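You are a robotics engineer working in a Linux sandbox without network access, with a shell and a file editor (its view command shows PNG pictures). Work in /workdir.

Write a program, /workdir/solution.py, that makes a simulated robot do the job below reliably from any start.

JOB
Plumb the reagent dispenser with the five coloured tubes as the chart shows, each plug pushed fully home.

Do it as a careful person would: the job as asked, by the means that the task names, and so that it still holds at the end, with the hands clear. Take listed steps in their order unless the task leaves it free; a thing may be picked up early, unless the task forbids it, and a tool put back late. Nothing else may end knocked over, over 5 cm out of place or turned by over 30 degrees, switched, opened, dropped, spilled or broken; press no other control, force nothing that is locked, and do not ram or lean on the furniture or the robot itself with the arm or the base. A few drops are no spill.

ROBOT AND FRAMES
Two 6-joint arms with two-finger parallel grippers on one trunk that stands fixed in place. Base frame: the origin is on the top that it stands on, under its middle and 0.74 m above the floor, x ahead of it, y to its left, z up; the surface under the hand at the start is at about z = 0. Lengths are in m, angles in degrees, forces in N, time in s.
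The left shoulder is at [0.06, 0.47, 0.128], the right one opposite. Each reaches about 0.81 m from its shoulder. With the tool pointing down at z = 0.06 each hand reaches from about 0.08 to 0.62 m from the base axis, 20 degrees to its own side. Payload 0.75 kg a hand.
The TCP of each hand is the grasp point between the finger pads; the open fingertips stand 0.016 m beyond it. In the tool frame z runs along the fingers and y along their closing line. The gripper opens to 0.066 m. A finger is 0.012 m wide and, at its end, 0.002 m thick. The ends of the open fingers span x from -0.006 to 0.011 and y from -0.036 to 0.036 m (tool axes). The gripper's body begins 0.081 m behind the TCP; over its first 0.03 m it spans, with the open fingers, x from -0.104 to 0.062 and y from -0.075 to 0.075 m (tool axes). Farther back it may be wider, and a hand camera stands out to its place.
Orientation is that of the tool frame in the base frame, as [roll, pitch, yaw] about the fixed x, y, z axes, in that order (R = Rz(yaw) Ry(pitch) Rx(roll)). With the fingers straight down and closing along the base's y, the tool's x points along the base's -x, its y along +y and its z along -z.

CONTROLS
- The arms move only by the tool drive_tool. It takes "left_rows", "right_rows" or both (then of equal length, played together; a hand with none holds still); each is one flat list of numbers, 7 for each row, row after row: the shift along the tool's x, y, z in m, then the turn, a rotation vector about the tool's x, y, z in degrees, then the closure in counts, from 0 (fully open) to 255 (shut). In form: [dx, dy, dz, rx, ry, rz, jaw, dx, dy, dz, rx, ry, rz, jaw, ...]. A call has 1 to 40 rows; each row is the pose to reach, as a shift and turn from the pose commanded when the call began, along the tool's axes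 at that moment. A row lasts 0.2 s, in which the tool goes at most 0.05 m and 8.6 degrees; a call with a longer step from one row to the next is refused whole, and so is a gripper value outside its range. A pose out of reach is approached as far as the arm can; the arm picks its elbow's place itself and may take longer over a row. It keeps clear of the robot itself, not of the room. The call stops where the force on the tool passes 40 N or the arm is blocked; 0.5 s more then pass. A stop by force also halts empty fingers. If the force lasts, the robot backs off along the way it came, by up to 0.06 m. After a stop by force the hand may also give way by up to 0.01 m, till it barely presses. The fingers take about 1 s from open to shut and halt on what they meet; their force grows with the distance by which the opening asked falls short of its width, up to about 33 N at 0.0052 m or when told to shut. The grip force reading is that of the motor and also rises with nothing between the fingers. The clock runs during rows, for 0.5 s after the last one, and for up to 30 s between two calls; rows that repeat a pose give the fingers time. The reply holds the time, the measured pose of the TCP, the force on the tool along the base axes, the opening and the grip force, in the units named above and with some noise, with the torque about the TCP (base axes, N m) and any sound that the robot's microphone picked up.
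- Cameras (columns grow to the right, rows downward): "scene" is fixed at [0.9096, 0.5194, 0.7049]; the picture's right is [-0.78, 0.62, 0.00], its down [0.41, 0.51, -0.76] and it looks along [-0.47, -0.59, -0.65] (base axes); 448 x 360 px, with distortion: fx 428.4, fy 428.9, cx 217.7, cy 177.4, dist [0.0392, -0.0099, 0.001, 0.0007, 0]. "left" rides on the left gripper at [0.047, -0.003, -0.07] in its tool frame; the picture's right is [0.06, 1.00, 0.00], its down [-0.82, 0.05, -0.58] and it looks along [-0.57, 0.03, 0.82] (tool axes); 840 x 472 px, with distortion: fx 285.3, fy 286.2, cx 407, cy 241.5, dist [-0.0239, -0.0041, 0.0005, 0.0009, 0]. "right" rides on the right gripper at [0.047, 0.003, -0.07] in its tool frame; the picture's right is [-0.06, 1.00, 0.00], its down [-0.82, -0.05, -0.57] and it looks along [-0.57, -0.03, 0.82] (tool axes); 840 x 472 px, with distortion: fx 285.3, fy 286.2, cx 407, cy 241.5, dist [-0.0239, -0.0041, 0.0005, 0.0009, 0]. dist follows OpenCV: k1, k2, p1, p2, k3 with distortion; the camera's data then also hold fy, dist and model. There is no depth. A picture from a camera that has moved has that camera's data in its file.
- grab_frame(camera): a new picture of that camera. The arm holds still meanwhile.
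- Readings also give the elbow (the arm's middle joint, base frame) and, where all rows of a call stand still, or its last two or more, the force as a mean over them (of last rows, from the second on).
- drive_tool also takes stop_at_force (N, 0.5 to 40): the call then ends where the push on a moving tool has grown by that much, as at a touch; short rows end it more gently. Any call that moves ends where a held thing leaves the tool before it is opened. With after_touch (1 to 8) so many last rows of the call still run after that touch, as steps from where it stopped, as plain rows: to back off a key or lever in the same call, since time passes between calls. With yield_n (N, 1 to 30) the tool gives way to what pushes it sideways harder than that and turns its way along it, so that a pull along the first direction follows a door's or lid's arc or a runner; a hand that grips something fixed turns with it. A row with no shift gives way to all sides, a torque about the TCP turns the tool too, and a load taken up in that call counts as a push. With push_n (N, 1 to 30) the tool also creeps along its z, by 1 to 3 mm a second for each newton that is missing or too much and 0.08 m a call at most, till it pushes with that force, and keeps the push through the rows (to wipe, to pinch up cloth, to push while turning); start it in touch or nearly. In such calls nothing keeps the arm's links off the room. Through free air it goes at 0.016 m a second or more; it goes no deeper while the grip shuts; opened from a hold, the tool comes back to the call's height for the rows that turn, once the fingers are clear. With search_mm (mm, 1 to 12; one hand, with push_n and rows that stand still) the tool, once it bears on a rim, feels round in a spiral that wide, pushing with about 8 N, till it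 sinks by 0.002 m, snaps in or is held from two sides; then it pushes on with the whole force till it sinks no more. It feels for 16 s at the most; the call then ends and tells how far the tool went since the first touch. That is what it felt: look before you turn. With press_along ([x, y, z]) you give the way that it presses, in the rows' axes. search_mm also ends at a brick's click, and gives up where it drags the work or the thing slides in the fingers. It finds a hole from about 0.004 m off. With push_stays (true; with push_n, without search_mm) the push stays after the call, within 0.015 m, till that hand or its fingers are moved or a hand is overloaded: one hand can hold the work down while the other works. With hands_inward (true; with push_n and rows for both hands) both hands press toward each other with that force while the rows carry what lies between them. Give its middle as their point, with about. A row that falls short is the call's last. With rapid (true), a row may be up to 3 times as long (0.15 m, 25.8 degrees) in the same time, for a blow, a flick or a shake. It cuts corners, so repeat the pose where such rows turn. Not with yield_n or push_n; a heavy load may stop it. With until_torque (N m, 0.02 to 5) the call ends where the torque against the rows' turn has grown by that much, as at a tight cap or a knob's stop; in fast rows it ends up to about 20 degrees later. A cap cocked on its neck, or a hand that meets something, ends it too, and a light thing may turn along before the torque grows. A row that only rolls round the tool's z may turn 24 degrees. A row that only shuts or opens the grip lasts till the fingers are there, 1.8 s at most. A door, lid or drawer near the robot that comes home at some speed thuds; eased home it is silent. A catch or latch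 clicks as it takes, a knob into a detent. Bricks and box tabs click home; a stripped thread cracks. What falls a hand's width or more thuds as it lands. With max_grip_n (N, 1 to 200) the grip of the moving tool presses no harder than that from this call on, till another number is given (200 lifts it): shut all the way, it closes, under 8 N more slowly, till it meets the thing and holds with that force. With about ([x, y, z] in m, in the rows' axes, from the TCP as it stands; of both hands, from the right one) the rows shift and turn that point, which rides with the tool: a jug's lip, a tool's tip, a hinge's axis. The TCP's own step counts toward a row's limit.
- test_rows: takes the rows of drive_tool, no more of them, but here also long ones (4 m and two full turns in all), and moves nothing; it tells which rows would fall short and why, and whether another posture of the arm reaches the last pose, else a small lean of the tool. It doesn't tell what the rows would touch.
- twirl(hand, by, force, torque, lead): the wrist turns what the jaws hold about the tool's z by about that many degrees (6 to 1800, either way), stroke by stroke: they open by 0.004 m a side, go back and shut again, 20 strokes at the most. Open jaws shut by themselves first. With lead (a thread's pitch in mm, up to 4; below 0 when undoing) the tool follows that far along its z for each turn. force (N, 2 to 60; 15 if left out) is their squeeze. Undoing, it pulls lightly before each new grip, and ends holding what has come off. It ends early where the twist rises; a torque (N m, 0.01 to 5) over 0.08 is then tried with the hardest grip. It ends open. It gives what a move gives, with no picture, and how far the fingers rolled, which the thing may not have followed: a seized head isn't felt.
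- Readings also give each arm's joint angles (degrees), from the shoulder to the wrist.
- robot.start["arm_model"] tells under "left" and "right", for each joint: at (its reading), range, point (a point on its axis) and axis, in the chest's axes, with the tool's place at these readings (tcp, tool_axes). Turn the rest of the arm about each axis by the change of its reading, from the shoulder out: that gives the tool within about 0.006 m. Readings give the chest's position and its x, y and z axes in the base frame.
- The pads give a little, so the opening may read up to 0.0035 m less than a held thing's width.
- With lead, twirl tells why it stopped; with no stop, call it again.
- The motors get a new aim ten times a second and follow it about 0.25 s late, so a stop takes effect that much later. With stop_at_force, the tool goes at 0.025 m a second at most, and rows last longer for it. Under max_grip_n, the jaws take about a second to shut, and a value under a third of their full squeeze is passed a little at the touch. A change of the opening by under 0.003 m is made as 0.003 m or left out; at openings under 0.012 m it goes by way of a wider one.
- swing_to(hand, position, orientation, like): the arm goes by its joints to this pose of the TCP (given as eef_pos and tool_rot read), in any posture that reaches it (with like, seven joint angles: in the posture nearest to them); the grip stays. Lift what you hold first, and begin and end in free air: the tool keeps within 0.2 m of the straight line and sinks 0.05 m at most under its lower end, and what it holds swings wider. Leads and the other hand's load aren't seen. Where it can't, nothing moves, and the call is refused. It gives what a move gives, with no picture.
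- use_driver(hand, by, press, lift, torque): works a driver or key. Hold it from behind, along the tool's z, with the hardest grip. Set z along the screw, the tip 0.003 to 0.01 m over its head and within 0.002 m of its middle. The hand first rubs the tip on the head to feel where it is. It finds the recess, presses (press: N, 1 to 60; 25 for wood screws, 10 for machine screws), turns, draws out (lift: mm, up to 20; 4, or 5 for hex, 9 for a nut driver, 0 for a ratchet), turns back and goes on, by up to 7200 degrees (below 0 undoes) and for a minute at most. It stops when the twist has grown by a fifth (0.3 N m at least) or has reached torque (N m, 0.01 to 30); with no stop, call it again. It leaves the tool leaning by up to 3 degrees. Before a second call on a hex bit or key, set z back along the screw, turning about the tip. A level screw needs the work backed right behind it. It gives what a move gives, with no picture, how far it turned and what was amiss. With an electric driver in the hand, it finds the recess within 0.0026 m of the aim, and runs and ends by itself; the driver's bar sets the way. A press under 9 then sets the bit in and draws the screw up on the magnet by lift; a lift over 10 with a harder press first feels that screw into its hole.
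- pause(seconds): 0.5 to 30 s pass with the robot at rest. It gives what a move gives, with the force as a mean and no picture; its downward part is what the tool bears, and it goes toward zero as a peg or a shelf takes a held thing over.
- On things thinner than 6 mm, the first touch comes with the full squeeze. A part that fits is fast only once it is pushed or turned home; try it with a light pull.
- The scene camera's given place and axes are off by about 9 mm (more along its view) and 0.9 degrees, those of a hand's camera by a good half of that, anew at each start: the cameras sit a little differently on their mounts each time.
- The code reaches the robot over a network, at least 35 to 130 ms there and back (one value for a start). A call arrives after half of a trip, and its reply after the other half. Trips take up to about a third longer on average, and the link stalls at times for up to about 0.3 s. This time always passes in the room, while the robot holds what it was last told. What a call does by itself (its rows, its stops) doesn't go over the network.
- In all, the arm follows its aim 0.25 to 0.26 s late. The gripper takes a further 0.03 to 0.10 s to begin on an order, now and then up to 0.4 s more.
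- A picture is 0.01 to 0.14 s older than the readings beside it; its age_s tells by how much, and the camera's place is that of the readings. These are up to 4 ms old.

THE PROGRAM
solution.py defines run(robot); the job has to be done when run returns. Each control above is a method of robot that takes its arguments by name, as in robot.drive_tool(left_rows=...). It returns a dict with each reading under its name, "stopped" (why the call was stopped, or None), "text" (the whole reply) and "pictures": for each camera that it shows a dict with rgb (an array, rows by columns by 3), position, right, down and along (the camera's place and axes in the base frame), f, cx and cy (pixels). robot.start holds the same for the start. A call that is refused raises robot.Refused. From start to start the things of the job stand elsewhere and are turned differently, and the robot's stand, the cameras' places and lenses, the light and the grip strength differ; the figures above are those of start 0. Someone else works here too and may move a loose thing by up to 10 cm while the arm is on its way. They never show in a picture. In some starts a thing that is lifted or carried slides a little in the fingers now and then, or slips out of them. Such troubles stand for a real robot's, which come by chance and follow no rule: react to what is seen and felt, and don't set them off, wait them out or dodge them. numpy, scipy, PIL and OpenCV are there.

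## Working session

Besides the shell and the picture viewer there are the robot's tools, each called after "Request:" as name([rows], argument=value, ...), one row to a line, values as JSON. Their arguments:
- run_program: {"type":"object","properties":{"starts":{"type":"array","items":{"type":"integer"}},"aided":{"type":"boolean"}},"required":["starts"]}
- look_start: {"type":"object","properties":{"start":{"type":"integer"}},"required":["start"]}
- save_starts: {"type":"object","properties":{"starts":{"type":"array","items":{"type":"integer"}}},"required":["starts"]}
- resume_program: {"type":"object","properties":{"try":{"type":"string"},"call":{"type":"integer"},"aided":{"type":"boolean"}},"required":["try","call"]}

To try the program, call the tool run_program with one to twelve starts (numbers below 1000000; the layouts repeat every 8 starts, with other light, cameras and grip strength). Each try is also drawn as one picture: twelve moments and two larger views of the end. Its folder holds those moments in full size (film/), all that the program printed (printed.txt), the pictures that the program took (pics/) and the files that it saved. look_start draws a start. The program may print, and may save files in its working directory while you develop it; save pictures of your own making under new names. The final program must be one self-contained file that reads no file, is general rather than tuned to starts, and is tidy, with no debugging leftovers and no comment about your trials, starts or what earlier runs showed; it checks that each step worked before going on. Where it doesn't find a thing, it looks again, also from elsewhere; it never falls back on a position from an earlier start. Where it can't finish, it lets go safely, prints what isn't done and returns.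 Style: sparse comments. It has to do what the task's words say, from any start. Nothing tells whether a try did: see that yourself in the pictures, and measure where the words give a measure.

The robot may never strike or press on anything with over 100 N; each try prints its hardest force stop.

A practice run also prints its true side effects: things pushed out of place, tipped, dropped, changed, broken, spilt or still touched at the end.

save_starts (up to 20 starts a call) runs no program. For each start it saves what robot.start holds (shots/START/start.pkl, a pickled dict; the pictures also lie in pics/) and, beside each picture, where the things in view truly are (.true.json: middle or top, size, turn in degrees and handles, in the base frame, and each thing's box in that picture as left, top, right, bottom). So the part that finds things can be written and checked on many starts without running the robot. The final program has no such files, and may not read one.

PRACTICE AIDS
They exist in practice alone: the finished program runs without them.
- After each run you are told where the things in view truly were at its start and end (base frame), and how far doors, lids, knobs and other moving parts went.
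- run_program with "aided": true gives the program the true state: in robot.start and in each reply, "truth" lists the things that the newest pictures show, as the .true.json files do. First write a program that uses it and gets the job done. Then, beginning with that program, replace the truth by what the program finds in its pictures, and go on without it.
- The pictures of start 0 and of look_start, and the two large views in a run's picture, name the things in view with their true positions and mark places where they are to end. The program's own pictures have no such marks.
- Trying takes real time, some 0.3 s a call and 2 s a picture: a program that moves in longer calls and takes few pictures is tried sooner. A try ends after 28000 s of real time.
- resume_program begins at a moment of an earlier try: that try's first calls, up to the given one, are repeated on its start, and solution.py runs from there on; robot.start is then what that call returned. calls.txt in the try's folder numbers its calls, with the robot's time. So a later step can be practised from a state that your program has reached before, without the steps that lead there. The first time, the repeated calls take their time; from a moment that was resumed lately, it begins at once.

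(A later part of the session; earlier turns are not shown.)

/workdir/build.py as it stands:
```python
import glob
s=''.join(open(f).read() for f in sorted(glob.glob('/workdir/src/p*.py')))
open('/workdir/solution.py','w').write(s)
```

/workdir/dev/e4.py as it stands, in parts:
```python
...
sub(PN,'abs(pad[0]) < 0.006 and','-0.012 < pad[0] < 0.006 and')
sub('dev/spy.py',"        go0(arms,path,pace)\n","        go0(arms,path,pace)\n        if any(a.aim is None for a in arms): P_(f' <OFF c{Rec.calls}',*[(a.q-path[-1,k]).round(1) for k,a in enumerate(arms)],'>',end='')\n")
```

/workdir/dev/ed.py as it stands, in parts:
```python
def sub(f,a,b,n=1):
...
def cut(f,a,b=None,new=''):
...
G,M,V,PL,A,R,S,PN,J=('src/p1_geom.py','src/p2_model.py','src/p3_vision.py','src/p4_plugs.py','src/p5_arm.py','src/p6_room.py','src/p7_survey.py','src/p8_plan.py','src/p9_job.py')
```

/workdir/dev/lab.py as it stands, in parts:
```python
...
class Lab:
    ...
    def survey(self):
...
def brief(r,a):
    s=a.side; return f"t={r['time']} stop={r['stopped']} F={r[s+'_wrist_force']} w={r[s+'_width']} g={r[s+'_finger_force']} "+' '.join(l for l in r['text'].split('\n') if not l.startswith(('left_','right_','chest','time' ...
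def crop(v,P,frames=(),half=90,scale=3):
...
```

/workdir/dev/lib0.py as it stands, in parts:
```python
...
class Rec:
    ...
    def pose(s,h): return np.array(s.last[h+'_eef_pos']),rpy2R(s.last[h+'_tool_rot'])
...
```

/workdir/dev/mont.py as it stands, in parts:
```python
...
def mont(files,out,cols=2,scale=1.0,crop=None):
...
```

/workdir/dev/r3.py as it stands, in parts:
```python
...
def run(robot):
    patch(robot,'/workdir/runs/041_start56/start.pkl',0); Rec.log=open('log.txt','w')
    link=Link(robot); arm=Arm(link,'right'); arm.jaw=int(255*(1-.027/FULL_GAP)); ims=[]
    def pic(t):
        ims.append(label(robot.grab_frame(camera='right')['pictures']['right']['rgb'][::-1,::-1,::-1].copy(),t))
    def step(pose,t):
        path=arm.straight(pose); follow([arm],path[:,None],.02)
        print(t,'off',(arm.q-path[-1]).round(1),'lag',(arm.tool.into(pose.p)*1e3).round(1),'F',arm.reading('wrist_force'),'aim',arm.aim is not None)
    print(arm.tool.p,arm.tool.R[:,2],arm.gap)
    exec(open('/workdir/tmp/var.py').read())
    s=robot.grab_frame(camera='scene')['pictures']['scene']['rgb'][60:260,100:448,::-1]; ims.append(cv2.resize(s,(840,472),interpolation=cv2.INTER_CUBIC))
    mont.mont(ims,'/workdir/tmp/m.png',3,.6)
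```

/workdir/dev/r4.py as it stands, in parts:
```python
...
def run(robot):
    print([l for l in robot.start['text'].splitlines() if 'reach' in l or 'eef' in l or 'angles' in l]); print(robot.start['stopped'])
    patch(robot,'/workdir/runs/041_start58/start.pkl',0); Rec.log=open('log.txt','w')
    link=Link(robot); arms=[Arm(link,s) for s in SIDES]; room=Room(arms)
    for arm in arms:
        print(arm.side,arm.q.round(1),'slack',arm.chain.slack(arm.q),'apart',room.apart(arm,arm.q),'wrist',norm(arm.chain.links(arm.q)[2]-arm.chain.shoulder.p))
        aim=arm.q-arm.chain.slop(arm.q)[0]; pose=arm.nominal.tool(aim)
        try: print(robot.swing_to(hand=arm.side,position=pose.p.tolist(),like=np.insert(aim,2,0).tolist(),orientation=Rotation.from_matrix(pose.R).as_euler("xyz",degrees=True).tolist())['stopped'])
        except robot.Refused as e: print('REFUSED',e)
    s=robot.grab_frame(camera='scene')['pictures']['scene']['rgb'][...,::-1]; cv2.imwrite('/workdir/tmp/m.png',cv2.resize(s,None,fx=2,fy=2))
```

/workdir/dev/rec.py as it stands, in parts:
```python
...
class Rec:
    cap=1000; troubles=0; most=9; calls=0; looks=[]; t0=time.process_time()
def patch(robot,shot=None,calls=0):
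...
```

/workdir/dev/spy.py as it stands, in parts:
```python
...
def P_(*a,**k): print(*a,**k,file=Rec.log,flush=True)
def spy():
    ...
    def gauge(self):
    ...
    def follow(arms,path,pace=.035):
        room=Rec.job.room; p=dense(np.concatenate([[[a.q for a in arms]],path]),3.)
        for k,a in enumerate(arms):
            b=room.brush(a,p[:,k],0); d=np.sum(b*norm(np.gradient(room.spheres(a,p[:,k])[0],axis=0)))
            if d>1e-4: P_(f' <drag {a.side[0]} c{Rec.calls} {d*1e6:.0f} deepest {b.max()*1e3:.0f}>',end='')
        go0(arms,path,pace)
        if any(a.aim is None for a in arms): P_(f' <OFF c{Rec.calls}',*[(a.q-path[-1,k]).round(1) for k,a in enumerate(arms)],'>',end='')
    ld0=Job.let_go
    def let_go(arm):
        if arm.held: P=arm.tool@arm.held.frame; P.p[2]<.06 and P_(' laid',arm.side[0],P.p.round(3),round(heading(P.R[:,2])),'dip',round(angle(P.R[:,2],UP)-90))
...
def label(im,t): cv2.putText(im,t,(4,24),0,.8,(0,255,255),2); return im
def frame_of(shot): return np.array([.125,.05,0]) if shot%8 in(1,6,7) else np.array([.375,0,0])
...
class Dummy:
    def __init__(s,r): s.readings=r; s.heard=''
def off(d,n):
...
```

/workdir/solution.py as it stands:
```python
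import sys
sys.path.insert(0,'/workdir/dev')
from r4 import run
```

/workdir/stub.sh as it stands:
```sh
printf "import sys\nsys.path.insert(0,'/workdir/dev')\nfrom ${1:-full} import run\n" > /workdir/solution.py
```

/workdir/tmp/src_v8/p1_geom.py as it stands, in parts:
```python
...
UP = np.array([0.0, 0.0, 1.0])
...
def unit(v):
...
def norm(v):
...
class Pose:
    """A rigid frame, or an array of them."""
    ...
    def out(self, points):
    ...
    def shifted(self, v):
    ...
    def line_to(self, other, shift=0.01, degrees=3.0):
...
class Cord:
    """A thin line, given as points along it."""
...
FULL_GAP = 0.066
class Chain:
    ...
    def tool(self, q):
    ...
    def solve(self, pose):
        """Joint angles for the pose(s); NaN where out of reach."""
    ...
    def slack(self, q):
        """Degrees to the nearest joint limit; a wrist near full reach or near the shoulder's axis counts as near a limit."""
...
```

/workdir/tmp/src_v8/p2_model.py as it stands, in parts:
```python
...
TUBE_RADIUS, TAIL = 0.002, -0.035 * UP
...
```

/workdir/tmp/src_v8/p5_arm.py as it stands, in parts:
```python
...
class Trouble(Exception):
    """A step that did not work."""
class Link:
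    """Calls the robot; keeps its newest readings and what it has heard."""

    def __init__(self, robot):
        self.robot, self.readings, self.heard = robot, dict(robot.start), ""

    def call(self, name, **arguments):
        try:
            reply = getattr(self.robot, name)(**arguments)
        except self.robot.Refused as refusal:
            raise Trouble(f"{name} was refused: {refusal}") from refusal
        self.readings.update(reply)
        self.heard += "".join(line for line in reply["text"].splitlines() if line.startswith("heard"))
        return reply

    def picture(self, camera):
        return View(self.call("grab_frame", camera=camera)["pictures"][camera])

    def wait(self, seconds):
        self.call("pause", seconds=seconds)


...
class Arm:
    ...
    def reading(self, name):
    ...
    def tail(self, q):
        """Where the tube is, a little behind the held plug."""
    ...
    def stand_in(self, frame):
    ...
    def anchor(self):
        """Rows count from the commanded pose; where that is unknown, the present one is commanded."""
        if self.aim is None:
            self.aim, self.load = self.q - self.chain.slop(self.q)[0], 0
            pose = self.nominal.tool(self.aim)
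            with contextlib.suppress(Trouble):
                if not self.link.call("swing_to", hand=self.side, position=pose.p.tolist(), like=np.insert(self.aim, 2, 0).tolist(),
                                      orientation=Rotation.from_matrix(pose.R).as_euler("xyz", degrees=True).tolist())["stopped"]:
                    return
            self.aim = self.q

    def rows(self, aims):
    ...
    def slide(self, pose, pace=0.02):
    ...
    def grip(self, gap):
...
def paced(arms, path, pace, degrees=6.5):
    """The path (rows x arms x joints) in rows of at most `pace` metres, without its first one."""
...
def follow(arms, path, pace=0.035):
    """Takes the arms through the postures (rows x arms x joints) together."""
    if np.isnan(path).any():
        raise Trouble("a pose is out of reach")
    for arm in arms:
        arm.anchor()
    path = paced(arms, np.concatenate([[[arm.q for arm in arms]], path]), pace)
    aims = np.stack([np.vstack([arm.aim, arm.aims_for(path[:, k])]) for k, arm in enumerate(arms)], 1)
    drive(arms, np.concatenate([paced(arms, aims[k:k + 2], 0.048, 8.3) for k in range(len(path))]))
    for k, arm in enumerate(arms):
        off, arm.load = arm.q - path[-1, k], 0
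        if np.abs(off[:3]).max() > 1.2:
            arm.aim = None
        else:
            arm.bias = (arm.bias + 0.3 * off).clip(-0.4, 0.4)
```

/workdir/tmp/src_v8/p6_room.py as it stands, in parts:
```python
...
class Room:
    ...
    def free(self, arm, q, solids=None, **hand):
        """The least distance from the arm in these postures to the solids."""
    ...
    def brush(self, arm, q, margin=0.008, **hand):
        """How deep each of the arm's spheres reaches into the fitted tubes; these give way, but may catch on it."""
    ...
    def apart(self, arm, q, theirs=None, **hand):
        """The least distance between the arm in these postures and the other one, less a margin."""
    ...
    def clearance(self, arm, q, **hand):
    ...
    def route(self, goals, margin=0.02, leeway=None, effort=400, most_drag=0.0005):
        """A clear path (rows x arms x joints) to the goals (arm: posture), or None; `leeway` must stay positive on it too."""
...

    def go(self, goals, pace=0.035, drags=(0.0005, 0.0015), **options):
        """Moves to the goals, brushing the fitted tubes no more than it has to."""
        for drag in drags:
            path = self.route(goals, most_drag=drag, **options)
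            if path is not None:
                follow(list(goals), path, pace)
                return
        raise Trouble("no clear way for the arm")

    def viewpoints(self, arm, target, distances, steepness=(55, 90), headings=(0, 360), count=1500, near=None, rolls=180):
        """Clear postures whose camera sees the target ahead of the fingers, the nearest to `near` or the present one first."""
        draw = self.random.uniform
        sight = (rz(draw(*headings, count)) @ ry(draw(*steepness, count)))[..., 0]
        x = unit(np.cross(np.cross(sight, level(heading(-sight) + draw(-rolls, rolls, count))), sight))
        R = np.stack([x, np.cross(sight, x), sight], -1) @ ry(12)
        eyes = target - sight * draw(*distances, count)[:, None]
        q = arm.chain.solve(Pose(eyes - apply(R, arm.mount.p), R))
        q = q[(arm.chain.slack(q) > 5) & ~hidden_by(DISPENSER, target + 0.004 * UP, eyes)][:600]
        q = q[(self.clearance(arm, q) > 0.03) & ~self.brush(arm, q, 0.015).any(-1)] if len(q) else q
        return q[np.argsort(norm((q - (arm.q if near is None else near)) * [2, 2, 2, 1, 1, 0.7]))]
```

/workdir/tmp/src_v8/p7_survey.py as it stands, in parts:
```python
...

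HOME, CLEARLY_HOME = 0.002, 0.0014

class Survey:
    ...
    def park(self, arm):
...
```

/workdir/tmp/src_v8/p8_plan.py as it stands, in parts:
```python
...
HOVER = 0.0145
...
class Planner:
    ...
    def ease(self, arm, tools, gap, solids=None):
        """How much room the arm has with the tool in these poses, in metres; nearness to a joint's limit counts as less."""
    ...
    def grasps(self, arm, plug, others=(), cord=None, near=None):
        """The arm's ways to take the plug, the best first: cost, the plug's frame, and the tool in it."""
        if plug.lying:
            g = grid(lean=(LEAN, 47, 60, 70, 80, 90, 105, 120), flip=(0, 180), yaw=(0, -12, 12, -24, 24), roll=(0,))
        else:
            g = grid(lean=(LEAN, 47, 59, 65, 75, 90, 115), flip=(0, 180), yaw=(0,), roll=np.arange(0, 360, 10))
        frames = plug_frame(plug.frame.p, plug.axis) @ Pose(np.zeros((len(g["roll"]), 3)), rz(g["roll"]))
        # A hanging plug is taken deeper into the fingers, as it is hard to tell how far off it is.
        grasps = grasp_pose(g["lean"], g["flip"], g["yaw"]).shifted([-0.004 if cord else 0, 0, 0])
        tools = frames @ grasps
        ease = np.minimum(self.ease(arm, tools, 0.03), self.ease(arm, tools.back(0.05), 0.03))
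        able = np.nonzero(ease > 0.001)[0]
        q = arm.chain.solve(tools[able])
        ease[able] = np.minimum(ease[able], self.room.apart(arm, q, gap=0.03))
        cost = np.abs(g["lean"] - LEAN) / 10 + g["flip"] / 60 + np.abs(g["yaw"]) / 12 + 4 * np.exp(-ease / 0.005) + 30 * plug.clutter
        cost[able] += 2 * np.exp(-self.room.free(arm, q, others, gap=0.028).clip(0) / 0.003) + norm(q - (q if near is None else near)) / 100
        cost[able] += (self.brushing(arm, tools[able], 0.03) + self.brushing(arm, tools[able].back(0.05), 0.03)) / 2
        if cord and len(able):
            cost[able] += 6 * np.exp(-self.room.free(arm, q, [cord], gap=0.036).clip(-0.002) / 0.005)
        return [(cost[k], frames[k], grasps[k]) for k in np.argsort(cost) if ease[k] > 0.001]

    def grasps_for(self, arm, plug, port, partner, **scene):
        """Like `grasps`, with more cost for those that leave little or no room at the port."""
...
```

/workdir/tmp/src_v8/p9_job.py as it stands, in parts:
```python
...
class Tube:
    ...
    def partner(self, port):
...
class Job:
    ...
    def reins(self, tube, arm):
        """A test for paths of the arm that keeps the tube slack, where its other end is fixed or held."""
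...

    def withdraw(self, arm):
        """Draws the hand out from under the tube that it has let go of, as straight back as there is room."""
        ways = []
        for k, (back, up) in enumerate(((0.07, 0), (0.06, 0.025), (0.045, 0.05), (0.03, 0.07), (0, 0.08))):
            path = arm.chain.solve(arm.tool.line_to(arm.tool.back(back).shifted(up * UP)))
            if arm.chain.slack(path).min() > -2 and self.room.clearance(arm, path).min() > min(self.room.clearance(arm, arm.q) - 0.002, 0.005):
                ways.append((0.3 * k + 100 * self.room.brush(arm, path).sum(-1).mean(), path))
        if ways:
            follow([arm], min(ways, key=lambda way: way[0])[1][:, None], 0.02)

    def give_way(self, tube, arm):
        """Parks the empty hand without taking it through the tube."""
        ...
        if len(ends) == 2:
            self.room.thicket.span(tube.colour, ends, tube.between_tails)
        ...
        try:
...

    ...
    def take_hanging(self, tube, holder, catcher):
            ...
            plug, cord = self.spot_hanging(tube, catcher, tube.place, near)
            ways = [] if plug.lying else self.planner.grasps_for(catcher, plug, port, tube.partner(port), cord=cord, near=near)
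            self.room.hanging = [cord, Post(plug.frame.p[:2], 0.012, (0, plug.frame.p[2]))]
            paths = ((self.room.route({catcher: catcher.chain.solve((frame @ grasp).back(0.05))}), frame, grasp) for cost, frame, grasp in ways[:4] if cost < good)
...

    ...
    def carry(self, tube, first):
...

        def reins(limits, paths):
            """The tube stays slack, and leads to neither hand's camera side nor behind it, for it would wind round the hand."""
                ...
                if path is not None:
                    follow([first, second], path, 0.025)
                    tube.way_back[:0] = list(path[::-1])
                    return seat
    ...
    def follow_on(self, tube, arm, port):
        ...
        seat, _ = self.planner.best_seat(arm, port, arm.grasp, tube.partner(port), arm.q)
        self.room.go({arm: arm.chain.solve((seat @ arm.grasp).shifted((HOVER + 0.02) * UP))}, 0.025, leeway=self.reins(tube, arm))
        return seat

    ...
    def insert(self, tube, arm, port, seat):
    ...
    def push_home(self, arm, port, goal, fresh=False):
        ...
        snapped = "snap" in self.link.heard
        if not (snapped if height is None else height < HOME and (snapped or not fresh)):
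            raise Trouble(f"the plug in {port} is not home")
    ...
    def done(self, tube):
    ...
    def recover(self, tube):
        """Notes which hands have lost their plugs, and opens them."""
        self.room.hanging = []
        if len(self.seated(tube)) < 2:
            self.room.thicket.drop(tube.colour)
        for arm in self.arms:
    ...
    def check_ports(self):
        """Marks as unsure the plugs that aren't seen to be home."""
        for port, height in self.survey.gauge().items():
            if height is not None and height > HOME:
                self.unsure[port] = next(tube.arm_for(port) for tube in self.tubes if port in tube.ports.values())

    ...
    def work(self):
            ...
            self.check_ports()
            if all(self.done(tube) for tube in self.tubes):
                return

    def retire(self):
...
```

```bash
cd /workdir/dev; cat > /tmp/e1.py <<'E'
from ed import *
sub(S,"HOME, CLEARLY_HOME = 0.002, 0.0014","CLEARLY_HOME, HOME, PROUD = 0.0006, 0.001, 0.0015")
sub(J,"height < HOME and (snapped or not fresh)","height < PROUD and (snapped or not fresh)")
sub(A,'''                if not self.link.call("swing_to", hand=self.side, position=pose.p.tolist(), like=np.insert(self.aim, 2, 0).tolist(),
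                                      orientation=Rotation.from_matrix(pose.R).as_euler("xyz", degrees=True).tolist())["stopped"]:
                    return
            self.aim = self.q
''','''                if self.link.call("swing_to", hand=self.side, position=pose.p.tolist(), like=np.insert(self.aim, 2, 0).tolist(),
                                  orientation=Rotation.from_matrix(pose.R).as_euler("xyz", degrees=True).tolist())["stopped"]:
                    self.aim = self.q
''')
s=open(A).read()
s+='''

def creep(arms, path):
    """Like `follow`, but in short stages; where a hand is held back, the arms go back the way they came."""
    start = np.array([[arm.q for arm in arms]])
    stages = np.concatenate([start, paced(arms, np.concatenate([start, path]), 0.025, 12)])
    for k, stage in enumerate(stages[1:]):
        follow(arms, stage[None], 0.0126)
        if max(norm(arm.tool.p - arm.chain.tool(q).p) for arm, q in zip(arms, stage)) > 0.012:
            follow(arms, stages[k::-1], 0.025)
            raise Trouble("a hand is held back")
'''
open(A,'w').write(s)
sub(R,'''    def go(self, goals, pace=0.035, drags=(0.0005, 0.0015), **options):
        """Moves to the goals, brushing the fitted tubes no more than it has to."""
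        for drag in drags:
            path = self.route(goals, most_drag=drag, **options)
            if path is not None:
                follow(list(goals), path, pace)
                return
        raise Trouble("no clear way for the arm")
''','''    def way(self, goals, drags=(0.0005, 0.0015), **options):
        """A route that brushes the fitted tubes no more than it has to."""
        for drag in drags:
            path = self.route(goals, most_drag=drag, **options)
            if path is not None:
                return path
        raise Trouble("no clear way for the arm")

    def go(self, goals, pace=0.035, **options):
        follow(list(goals), self.way(goals, **options), pace)

    def part(self):
        """Moves the arms apart, where they are so near each other that the robot may hold them still."""
        for arm in self.arms:
            if self.apart(arm, arm.q) < 0.003:
                q = arm.chain.solve(arm.tool.shifted(0.025 * unit(self.random.normal(size=(100, 3)))))
                q = q[(arm.chain.slack(q) > 0) & (self.free(arm, np.nan_to_num(q)) > min(self.free(arm, arm.q), 0.01))]
                if len(q):
                    with contextlib.suppress(Trouble):
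                        follow([arm], q[np.argmax(self.apart(arm, q))][None, None])
''')
sub(R,"q = q[(self.clearance(arm, q) > 0.03) & ~self.brush(arm, q, 0.015).any(-1)] if len(q) else q",
      "q = q[(self.clearance(arm, q, gap=FULL_GAP) > 0.03) & ~self.brush(arm, q, 0.015, gap=FULL_GAP).any(-1)] if len(q) else q")
sub(J,'''        self.room.go({arm: arm.chain.solve((seat @ arm.grasp).shifted((HOVER + 0.02) * UP))}, 0.025, leeway=self.reins(tube, arm))
''','''        creep([arm], self.room.way({arm: arm.chain.solve((seat @ arm.grasp).shifted((HOVER + 0.02) * UP))}, leeway=self.reins(tube, arm)))
''')
sub(J,"                    follow([first, second], path, 0.025)\n","                    creep([first, second], path)\n")
cut(J,"    def withdraw(self, arm):","    def give_way(",'''    def ways_out(self, arm, aside):
        """Paths by which the hand may step aside by so much and draw back, the straightest and clearest first."""
        ways, start = [], arm.tool.shifted(aside * arm.tool.R[:, 1] + 0.6 * abs(aside) * UP)
        for k, (back, up) in enumerate(((0.07, 0), (0.06, 0.025), (0.045, 0.05), (0.03, 0.07), (0, 0.08))):
            path = np.vstack([arm.chain.solve(line) for line in (arm.tool.line_to(start), start.line_to(start.back(back).shifted(up * UP)))])
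            if arm.chain.slack(path).min() > -2 and self.room.clearance(arm, path).min() > min(self.room.clearance(arm, arm.q) - 0.002, 0.005):
                ways.append((0.3 * k + 100 * self.room.brush(arm, path).sum(-1).mean(), path[:, None]))
        return [path for _, path in sorted(ways, key=lambda way: way[0])]

    def withdraw(self, arm):
        """Draws the hand out from under the tube that it has let go of; narrowed fingers shed a loop that lies round one of them."""
        arm.grip(0.008)
        ways = [path for aside in (0, 0.035, -0.035) for path in self.ways_out(arm, aside)[:1]]
        for path in ways:
            with contextlib.suppress(Trouble):
                creep([arm], path)
                return
        if ways:
            raise Trouble("the hand does not come free of the tube")

''')
sub(PN,"        ease[able] = np.minimum(ease[able], self.room.apart(arm, q, gap=0.03))\n",
"        apart = [self.room.apart(arm, postures, gap=0.03) for postures in (q, arm.chain.solve(tools[able].back(0.05)))]\n        ease[able] = np.minimum(ease[able], np.min(apart, 0) - 0.01)\n")
sub(J,'''            ways = [] if plug.lying else self.planner.grasps_for(catcher, plug, port, tube.partner(port), cord=cord, near=near)
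''','''            slack_or_taut = Cord(np.vstack([cord.points, np.linspace(plug.frame.out(TAIL), holder.tail(holder.q), 40)]))
            ways = [] if plug.lying else self.planner.grasps_for(catcher, plug, port, tube.partner(port), cord=slack_or_taut, near=near)
''')
sub(J,'''        """Notes which hands have lost their plugs, and opens them."""
        self.room.hanging = []
''','''        """Notes which hands have lost their plugs, and opens them."""
        self.room.hanging = []
        self.room.part()
''')
E
python /tmp/e1.py 2>&1 || PYTHONPATH=. python /tmp/e1.py; cat ed.py; grep -n "def hanging_tube" -A22 ../src/p4_plugs.py; grep -n "drags=" ../src/*.py
```

```text
Traceback (most recent call last):
  File "/tmp/e1.py", line 1, in <module>
    from ed import *
ModuleNotFoundError: No module named 'ed'
def sub(f,a,b,n=1):
    f='/workdir/'+f; s=open(f).read(); assert s.count(a)>=1,(f,a); assert n==0 or s.count(a)==n,(f,a,s.count(a)); open(f,'w').write(s.replace(a,b))
def cut(f,a,b=None,new=''):
    f='/workdir/'+f; s=open(f).read(); i=s.index(a); j=s.index(b,i) if b else len(s); open(f,'w').write(s[:i]+new+s[j:])
G,M,V,PL,A,R,S,PN,J=('src/p1_geom.py','src/p2_model.py','src/p3_vision.py','src/p4_plugs.py','src/p5_arm.py','src/p6_room.py','src/p7_survey.py','src/p8_plan.py','src/p9_job.py')
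215:def hanging_tube(views, plug, top, length=0.15, step=0.007):
216-    """The course of the tube by which the plug hangs from `top`: traced near the plug, and straight from there."""
217-    gaps = [view.gaps(plug.colour) for view in views]
218-    kicks = 0.22 * np.array(list(itertools.product((-1, 0, 1), repeat=3)))
219-    lines, costs = plug.frame.out([(SLEEVE.z[0] + step) * UP, SLEEVE.z[0] * UP])[None], np.zeros(1)
220-    for _ in range(int(length / step)):
221-        ahead = unit(lines[:, -1:] - lines[:, -2:-1])
222-        ways = unit(ahead + kicks)
223-        tips = lines[:, -1:] + step * ways
224-        costs = costs[:, None] + 4 * norm(ways - ahead) ** 2 - ways[..., 2]
225-        for view, gap in zip(views, gaps):
226-            uv = view.project(tips)
227-            costs += np.where(view.shows(uv), sample(gap, uv).clip(0, 6), 1.0)
228-        order = np.argsort(costs, axis=None)
229-        _, first = np.unique(np.round(tips.reshape(-1, 3)[order] / 0.001), axis=0, return_index=True)
230-        line, kick = np.unravel_index(order[np.sort(first)[:500]], costs.shape)
231-        lines, costs = np.concatenate([lines[line], tips[line, kick, None]], 1), costs[line, kick]
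232-    return Cord(np.vstack([lines[0], dense(np.array([lines[0, -1], top]), step)]))
233-
234-
235-def seat_frame(port, degrees):
236-    """The frame of a plug that is home in the port, with its x toward this heading."""
237-    x = level(degrees)
../src/p6_room.py:159:    def go(self, goals, pace=0.035, drags=(0.0005, 0.0015), **options):
../src/p7_survey.py:20:            self.room.go({arm: self.parked(arm)}, drags=(0.0005, 0.0015, 1.0))
../src/p7_survey.py:26:                self.room.go({arm: q}, drags=(0.0005,))Traceback (most recent call last):
  File "/tmp/e1.py", line 12, in <module>
    s=open(A).read()
      ~~~~^^^
FileNotFoundError: [Errno 2] No such file or directory: 'src/p5_arm.py'
```

```bash
cd /workdir; python - <<'E'
s=open('/tmp/e1.py').read(); i=s.index("s=open(A).read()")
import sys; sys.path.insert(0,'/workdir/dev')
exec("from ed import *\n"+s[i:])
E
git diff --stat 2>/dev/null; diff -r tmp/src_v8 src | grep -c '^[<>]'; sed -n '/def anchor/,/def rows/p' src/p5_arm.py
cat > dev/r5.py <<'E'
from spy import *
def run(robot):
    shot=int(os.getcwd().split('start')[1])
    patch(robot,'/workdir/runs/041_start56/start.pkl',0); spy()
    job=Job(robot); room=job.room; Rec.F=frame_of(shot)
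    for a in job.arms: a.stand_in(Pose(Rec.F)); a.jaw=int(np.clip(255*(1-a.gap/FULL_GAP),0,255)) if a.reading('finger_force')<20 else 255
    ims=[]
    def pic(t,c='right'): ims.append(label(robot.grab_frame(camera=c)['pictures'][c]['rgb'][::-1,::-1,::-1].copy(),t))
    f0=core.follow
    def follow(arms,path,pace=.035):
        f0(arms,path,pace); print(' lag',[round(norm(a.tool.p-a.chain.tool(path[-1,k]).p)*1e3) for k,a in enumerate(arms)],end='')
    core.follow=follow
    left,right=job.arms
    exec(open('/workdir/tmp/var.py').read(),{**globals(),**locals()})
    s=robot.grab_frame(camera='scene')['pictures']['scene']['rgb'][20:260,50:448,::-1]; ims.append(cv2.resize(s,(840,472),interpolation=cv2.INTER_CUBIC))
    mont.mont(ims,'/workdir/tmp/m.png',3,.6)
E
cat > tmp/var.py <<'E'
print(room.apart(left,left.q))
try: left.slide(left.tool.back(.05)); print('slid',room.apart(left,left.q))
except Trouble as e: print(e,room.apart(left,left.q))
room.part(); print('parted',room.apart(left,left.q))
try: job.survey.park(left); print('parked')
except Trouble as e: print(e)
E
sh stub.sh r5
```

```text
84
    def anchor(self):
        """Rows count from the commanded pose; where that is unknown, the present one is commanded."""
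        if self.aim is None:
            self.aim, self.load = self.q - self.chain.slop(self.q)[0], 0
            pose = self.nominal.tool(self.aim)
            with contextlib.suppress(Trouble):
                if self.link.call("swing_to", hand=self.side, position=pose.p.tolist(), like=np.insert(self.aim, 2, 0).tolist(),
                                  orientation=Rotation.from_matrix(pose.R).as_euler("xyz", degrees=True).tolist())["stopped"]:
                    self.aim = self.q

    def rows(self, aims):
```

Request:
resume_program(try="043_start66", call=486)

```text
start 66: the program ran to its end; ended at 855 s after 6 calls; force stops 0; side effects: plumb green tube a is still touched; picture: runs/052_start66/film.png
truly, at the start (base frame, m): red tube middle [0.478, -0.254, 0.003]; red plug middle [0.501, -0.132, 0.007], turned -81.0 degrees; red plug middle [0.465, -0.131, 0.007], turned -81.0 degrees; yellow tube middle [0.48, 0.136, 0.003]; yellow plug middle [0.51, 0.022, 0.007], turned -68.0 degrees; yellow plug middle [0.475, 0.018, 0.007], turned -93.0 degrees; blue tube middle [0.556, 0.274, 0.003]; blue plug middle [0.562, 0.186, 0.007], turned -94.0 degrees; blue plug middle [0.527, 0.191, 0.007], turned -94.0 degrees; green tube middle [0.584, -0.021, 0.003]; green plug middle [0.574, -0.105, 0.007], turned -107.0 degrees; green plug middle [0.54, -0.093, 0.007], turned -98.0 degrees; orange tube middle [0.604, -0.29, 0.003]; orange plug middle [0.592, -0.202, 0.007], turned -63.0 degrees; orange plug middle [0.558, -0.214, 0.007], turned -67.0 degrees; dye bottle middle [0.375, -0.225, 0.064], turned 90.0 degrees
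truly, at the end (base frame, m): red tube middle [0.387, -0.15, 0.195]; red plug middle [0.375, -0.293, 0.129], turned -87.0 degrees; red plug middle [0.375, -0.036, 0.07], turned -125.0 degrees; yellow tube middle [0.344, -0.114, 0.127]; yellow plug middle [0.375, -0.225, 0.129], turned -95.0 degrees; yellow plug middle [0.376, 0.0, 0.07], turned 147.0 degrees; blue tube middle [0.392, -0.093, 0.167]; blue plug middle [0.375, -0.072, 0.07], turned -98.0 degrees; blue plug middle [0.375, -0.156, 0.129], turned -30.0 degrees; green tube middle [0.489, 0.075, 0.254]; green plug middle [0.459, 0.029, 0.374], turned -2.0 degrees; green plug middle [0.491, 0.045, 0.123], turned -11.0 degrees; orange tube middle [0.395, 0.186, 0.119]; orange plug middle [0.375, 0.221, 0.116], turned -99.0 degrees; orange plug middle [0.375, 0.142, 0.082], turned -90.0 degrees; rinse bottle middle [0.375, -0.157, 0.064], turned 90.0 degrees
-0.0045994491687267654
<c2 the arm did not get to its pose: it fell short> the arm did not get to its pose: it fell short -0.004770241615167347
 lag [5]parted 0.018702851202724136
 lag [6]parked
```

```bash
cd /workdir; cat > tmp/var.py <<'E'
room.plugged={p:'red' for p in PORTS}
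right.slide(right.tool.back(.035),.012); pic('back')
job.withdraw(right); pic('out')
E
```

```text
(no output)
```

Request:
resume_program(try="043_start64", call=531)

```text
start 64: the program ran to its end; ended at 857 s after 9 calls; force stops 0; side effects: none; picture: runs/053_start64/film.png
truly, at the start (base frame, m): red tube middle [0.557, -0.225, 0.005]; red plug middle [0.486, -0.119, 0.008], turned -143.0 degrees; red plug middle [0.468, -0.147, 0.007], turned 134.0 degrees; yellow tube middle [0.462, 0.119, 0.003]; yellow plug middle [0.506, 0.009, 0.007], turned -62.0 degrees; yellow plug middle [0.471, 0.001, 0.007], turned -86.0 degrees; blue tube middle [0.563, 0.24, 0.003]; blue plug middle [0.581, 0.153, 0.007], turned -86.0 degrees; blue plug middle [0.545, 0.153, 0.007], turned -86.0 degrees; green tube middle [0.56, 0.034, 0.003]; green plug middle [0.587, -0.046, 0.007], turned -82.0 degrees; green plug middle [0.551, -0.049, 0.007], turned -72.0 degrees; orange tube middle [0.555, -0.241, 0.006]; orange plug middle [0.6, -0.163, 0.008], turned 153.0 degrees; orange plug middle [0.566, -0.154, 0.008], turned 158.0 degrees; rinse bottle middle [0.375, -0.157, 0.064], turned 90.0 degrees
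truly, at the end (base frame, m): red tube middle [0.369, -0.161, 0.139]; red plug middle [0.375, -0.036, 0.07], turned -95.0 degrees; red plug middle [0.376, -0.293, 0.129], turned -90.0 degrees; yellow tube middle [0.388, -0.1, 0.193]; yellow plug middle [0.375, -0.225, 0.129], turned -83.0 degrees; yellow plug middle [0.375, 0.0, 0.07], turned 33.0 degrees; blue tube middle [0.382, -0.093, 0.17]; blue plug middle [0.375, -0.073, 0.07], turned -90.0 degrees; blue plug middle [0.375, -0.156, 0.129], turned -38.0 degrees; green tube middle [0.336, 0.088, 0.116]; green plug middle [0.374, 0.036, 0.07], turned 87.0 degrees; green plug middle [0.374, 0.102, 0.082], turned -2.0 degrees; orange tube middle [0.406, 0.18, 0.14]; orange plug middle [0.375, 0.222, 0.116], turned -68.0 degrees; orange plug middle [0.375, 0.142, 0.082], turned -21.0 degrees; tubing chart middle [0.189, 0.147, 0.133], turned 81.0 degrees
 lag [8] lag [3] lag [2] lag [2]
```

```bash
cd /workdir; cp tmp/m.png tmp/m1.png; cat > tmp/var.py <<'E'
room.plugged={p:'red' for p in PORTS}
right.slide(right.tool.back(.035),.012); pic('back')
right.grip=lambda gap: None
job.withdraw(right); pic('out')
E
```

```text
(no output)
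```

Request:
resume_program(try="043_start64", call=531)

```text
start 64: the program ran to its end; ended at 861 s after 14 calls; force stops 0; side effects: none; picture: runs/054_start64/film.png
truly, at the start (base frame, m): red tube middle [0.557, -0.225, 0.005]; red plug middle [0.486, -0.119, 0.008], turned -143.0 degrees; red plug middle [0.468, -0.147, 0.007], turned 134.0 degrees; yellow tube middle [0.462, 0.119, 0.003]; yellow plug middle [0.506, 0.009, 0.007], turned -62.0 degrees; yellow plug middle [0.471, 0.001, 0.007], turned -86.0 degrees; blue tube middle [0.563, 0.24, 0.003]; blue plug middle [0.581, 0.153, 0.007], turned -86.0 degrees; blue plug middle [0.545, 0.153, 0.007], turned -86.0 degrees; green tube middle [0.56, 0.034, 0.003]; green plug middle [0.587, -0.046, 0.007], turned -82.0 degrees; green plug middle [0.551, -0.049, 0.007], turned -72.0 degrees; orange tube middle [0.555, -0.241, 0.006]; orange plug middle [0.6, -0.163, 0.008], turned 153.0 degrees; orange plug middle [0.566, -0.154, 0.008], turned 158.0 degrees; rinse bottle middle [0.375, -0.157, 0.064], turned 90.0 degrees
truly, at the end (base frame, m): red tube middle [0.369, -0.161, 0.139]; red plug middle [0.375, -0.036, 0.07], turned -95.0 degrees; red plug middle [0.376, -0.293, 0.129], turned -90.0 degrees; yellow tube middle [0.388, -0.1, 0.193]; yellow plug middle [0.375, -0.225, 0.129], turned -83.0 degrees; yellow plug middle [0.375, 0.0, 0.07], turned 33.0 degrees; blue tube middle [0.382, -0.093, 0.17]; blue plug middle [0.375, -0.073, 0.07], turned -90.0 degrees; blue plug middle [0.375, -0.156, 0.129], turned -38.0 degrees; green tube middle [0.333, 0.082, 0.124]; green plug middle [0.375, 0.036, 0.071], turned 89.0 degrees; green plug middle [0.374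, 0.102, 0.083], turned -3.0 degrees; orange tube middle [0.406, 0.18, 0.14]; orange plug middle [0.375, 0.222, 0.116], turned -68.0 degrees; orange plug middle [0.375, 0.142, 0.082], turned -21.0 degrees; tubing chart middle [0.189, 0.147, 0.133], turned 81.0 degrees
 lag [8] lag [10] lag [23] lag [4] lag [1] lag [2] lag [2] lag [3] lag [2]
```

```bash
cd /workdir; python -c "
import cv2,numpy as np
cv2.imwrite('tmp/m.png',np.vstack([cv2.imread('tmp/m1.png'),cv2.imread('tmp/m.png')]))"
```

```text
(no output)
```

View /workdir/tmp/m.png

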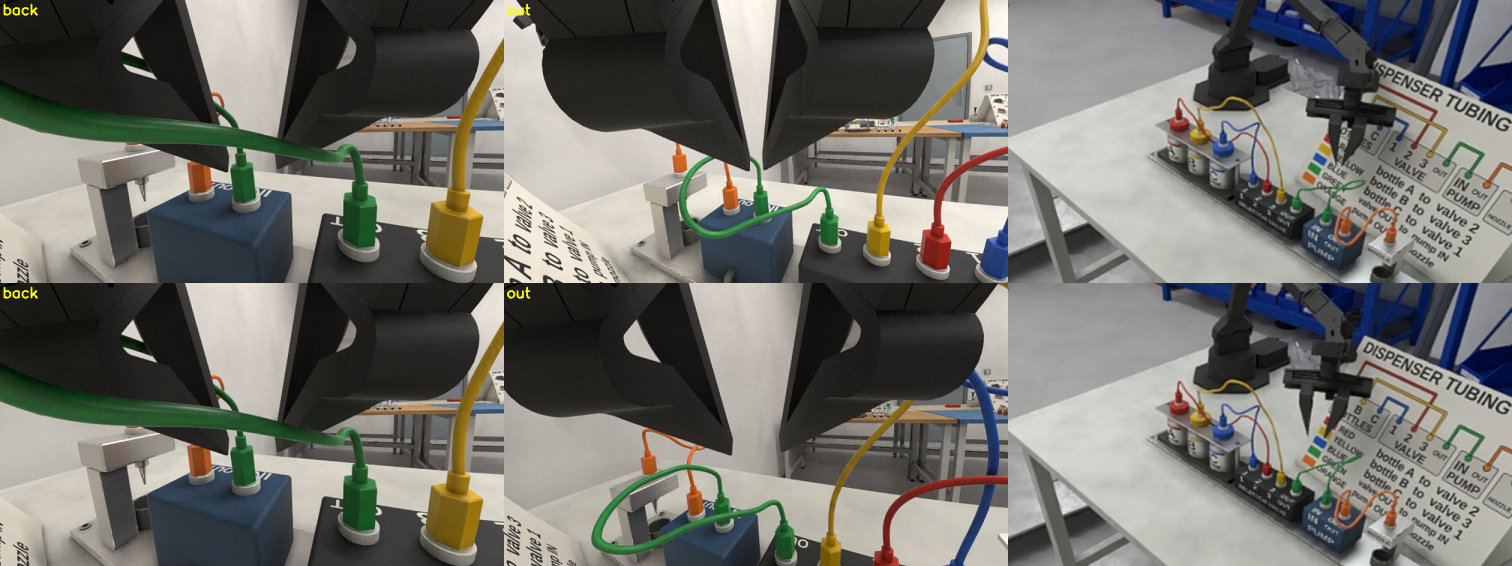

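```bash
cd /workdir; python - <<'E'
import sys; sys.path.insert(0,'/workdir/dev')
from ed import *
sub(A,'''    """Calls the robot; keeps its newest readings and what it has heard."""
''','''    """Calls the robot; keeps its newest readings, what it has heard, and whether it may have tugged at a tube."""
''')
sub(A,'self.robot, self.readings, self.heard = robot, dict(robot.start), ""','self.robot, self.readings, self.heard, self.tugged = robot, dict(robot.start), "", False')
sub(A,'''        self.readings.update(reply)
''','''        self.readings.update(reply)
        self.tugged |= bool(reply.get("stopped"))
''')
sub(A,'''    """Takes the arms through the postures (rows x arms x joints) together."""''','''    """Takes the arms through the postures (rows x arms x joints) together; tells whether a hand was held back."""''')
sub(A,'''            arm.bias = (arm.bias + 0.3 * off).clip(-0.4, 0.4)
''','''            arm.bias = (arm.bias + 0.3 * off).clip(-0.4, 0.4)
    held_back = any(norm(arm.tool.p - arm.chain.tool(q).p) > 0.012 for arm, q in zip(arms, path[-1]))
    arms[0].link.tugged |= held_back
    return held_back
''')
sub(A,'''        follow(arms, stage[None], 0.0126)
        if max(norm(arm.tool.p - arm.chain.tool(q).p) for arm, q in zip(arms, stage)) > 0.012:
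''','''        if follow(arms, stage[None], 0.013):
''')
sub(J,'''        for port, height in self.survey.gauge().items():
            if height is not None and height > HOME:
''','''        limit, self.link.tugged = CLEARLY_HOME if self.link.tugged else HOME, False
        for port, height in self.survey.gauge().items():
            if height is not None and height > limit:
''')
sub(J,'''"""Marks as unsure the plugs that aren't seen to be home."""''','''"""Marks as unsure the plugs that aren't seen to be home; it is stricter after a tug."""''')
s=open('dev/spy.py').read()
s=s.replace("        go0(arms,path,pace)\n","        r=go0(arms,path,pace); lag=max(norm(a.tool.p-a.chain.tool(path[-1,k]).p) for k,a in enumerate(arms))\n        if lag>.008: P_(f' <LAG c{Rec.calls} {lag*1e3:.0f}>',end=''); r and print(f'<LAG c{Rec.calls} {lag*1e3:.0f}>',end=' ')\n")
s=s.replace("for k,a in enumerate(arms)],'>',end='')\n","for k,a in enumerate(arms)],'>',end='')\n        return r\n")
s=s.replace("def __init__(s,r): s.readings=r; s.heard=''","def __init__(s,r): s.readings=r; s.heard=''; s.tugged=False")
open('dev/spy.py','w').write(s)
E
grep -n "def follow(arms" -A10 dev/spy.py; cat dev/full2.py; sed -i 's/cap=1000/cap=1200/' dev/rec.py; cd dev; cat k16.py | head -40
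```

```text
65:    def follow(arms,path,pace=.035):
66-        room=Rec.job.room; p=dense(np.concatenate([[[a.q for a in arms]],path]),3.)
67-        for k,a in enumerate(arms):
68-            b=room.brush(a,p[:,k],0); d=np.sum(b*norm(np.gradient(room.spheres(a,p[:,k])[0],axis=0)))
69-            if d>1e-4: P_(f' <drag {a.side[0]} c{Rec.calls} {d*1e6:.0f} deepest {b.max()*1e3:.0f}>',end='')
70-        r=go0(arms,path,pace); lag=max(norm(a.tool.p-a.chain.tool(path[-1,k]).p) for k,a in enumerate(arms))
71-        if lag>.008: P_(f' <LAG c{Rec.calls} {lag*1e3:.0f}>',end=''); r and print(f'<LAG c{Rec.calls} {lag*1e3:.0f}>',end=' ')
72-        if any(a.aim is None for a in arms): P_(f' <OFF c{Rec.calls}',*[(a.q-path[-1,k]).round(1) for k,a in enumerate(arms)],'>',end='')
73-        return r
74-    ld0=Job.let_go
75-    def let_go(arm):
from spy import *
def run(robot):
    fresh(robot); Rec.cap=135; Rec.most=3
    try: core.run(robot)
    except Exception: print('CAP' if Rec.calls>=Rec.cap else traceback.format_exc()[-900:])
    finish()
import sys
from spy import *
class Stop(Exception): pass
def follow(arms,path,pace=0):
    if len(arms)<2: raise Stop
    p=core.paced(arms,np.concatenate([[[a.q for a in arms]],path]),pace); out=[]
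    for k,a in enumerate(arms):
        o=arms[1-k]; T=a.chain.tool(p[:,k]); e=(T.inverse()@Pose(o.tail(p[:,1-k]))).p
        az=np.degrees(np.arctan2(e[:,1],-e[:,0])); pol=angle(e,UP); I=np.linspace(0,len(p)-1,7).astype(int)
        up=angle(T.R@a.held.axis,-UP)
        out.append(f'{a.side[0]}{"H" if a.tool.p[2]>o.tool.p[2] else " "} maxpol {pol.max():.0f} '+' '.join(f'{az[i]:.0f}/{pol[i]:.0f}' for i in I))
    print(TAG,f'cpu{time.process_time()-T0:.0f} n{N[0]}',*sorted(out,key=lambda s:s[1]=='H'),'| d',' '.join(f'{norm(e[i])*100:.0f}' for i in I),flush=True); raise Stop
core.follow=follow; N=[0]; r0=Room.route
def route(*a,**k): N[0]+=1; return r0(*a,**k)
Room.route=route
for r in sys.argv[1:]:
  for d in sorted(glob.glob('/workdir/runs/'+r+'*')):
    txt=open(d+'/log.txt').read(); seen=set()
    for m in re.finditer(r"## call (\d+) t=\d+ cpu=\d+ (\w+) seated \[\] held \['l', 'r'\]",txt):
        if m[2] in seen: continue
        job=off(os.path.basename(d),int(m[1])); tube=[t for t in job.tubes if t.colour==m[2]][0]; TAG=f'{d[-2:]} {m[1]:>3} {m[2][0]}'
        if any(not job.suits(tube,a,a.grasp,True) for a in job.arms): continue
        seen.add(m[2])
        T0=time.process_time(); N[0]=0
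        try: job.advance(tube,False)
        except Stop: pass
        except Exception as e: print(TAG,repr(e))
```

```bash
cd /workdir; python - <<'E'
import sys; sys.path.insert(0,'/workdir/dev')
from ed import *
sub(J,"            if all(self.done(tube) for tube in self.tubes):\n                return\n","            if all(self.done(tube) for tube in self.tubes) and not self.link.tugged:\n                return\n")
E
python build.py; python -m pyflakes solution.py 2>&1 | head; python -c "import solution"; sh stub.sh full; df -h /workdir | tail -1
```

```text
python3.13: No module named pyflakes
/dev/vda        252G  7.8G   74G  10% /
```

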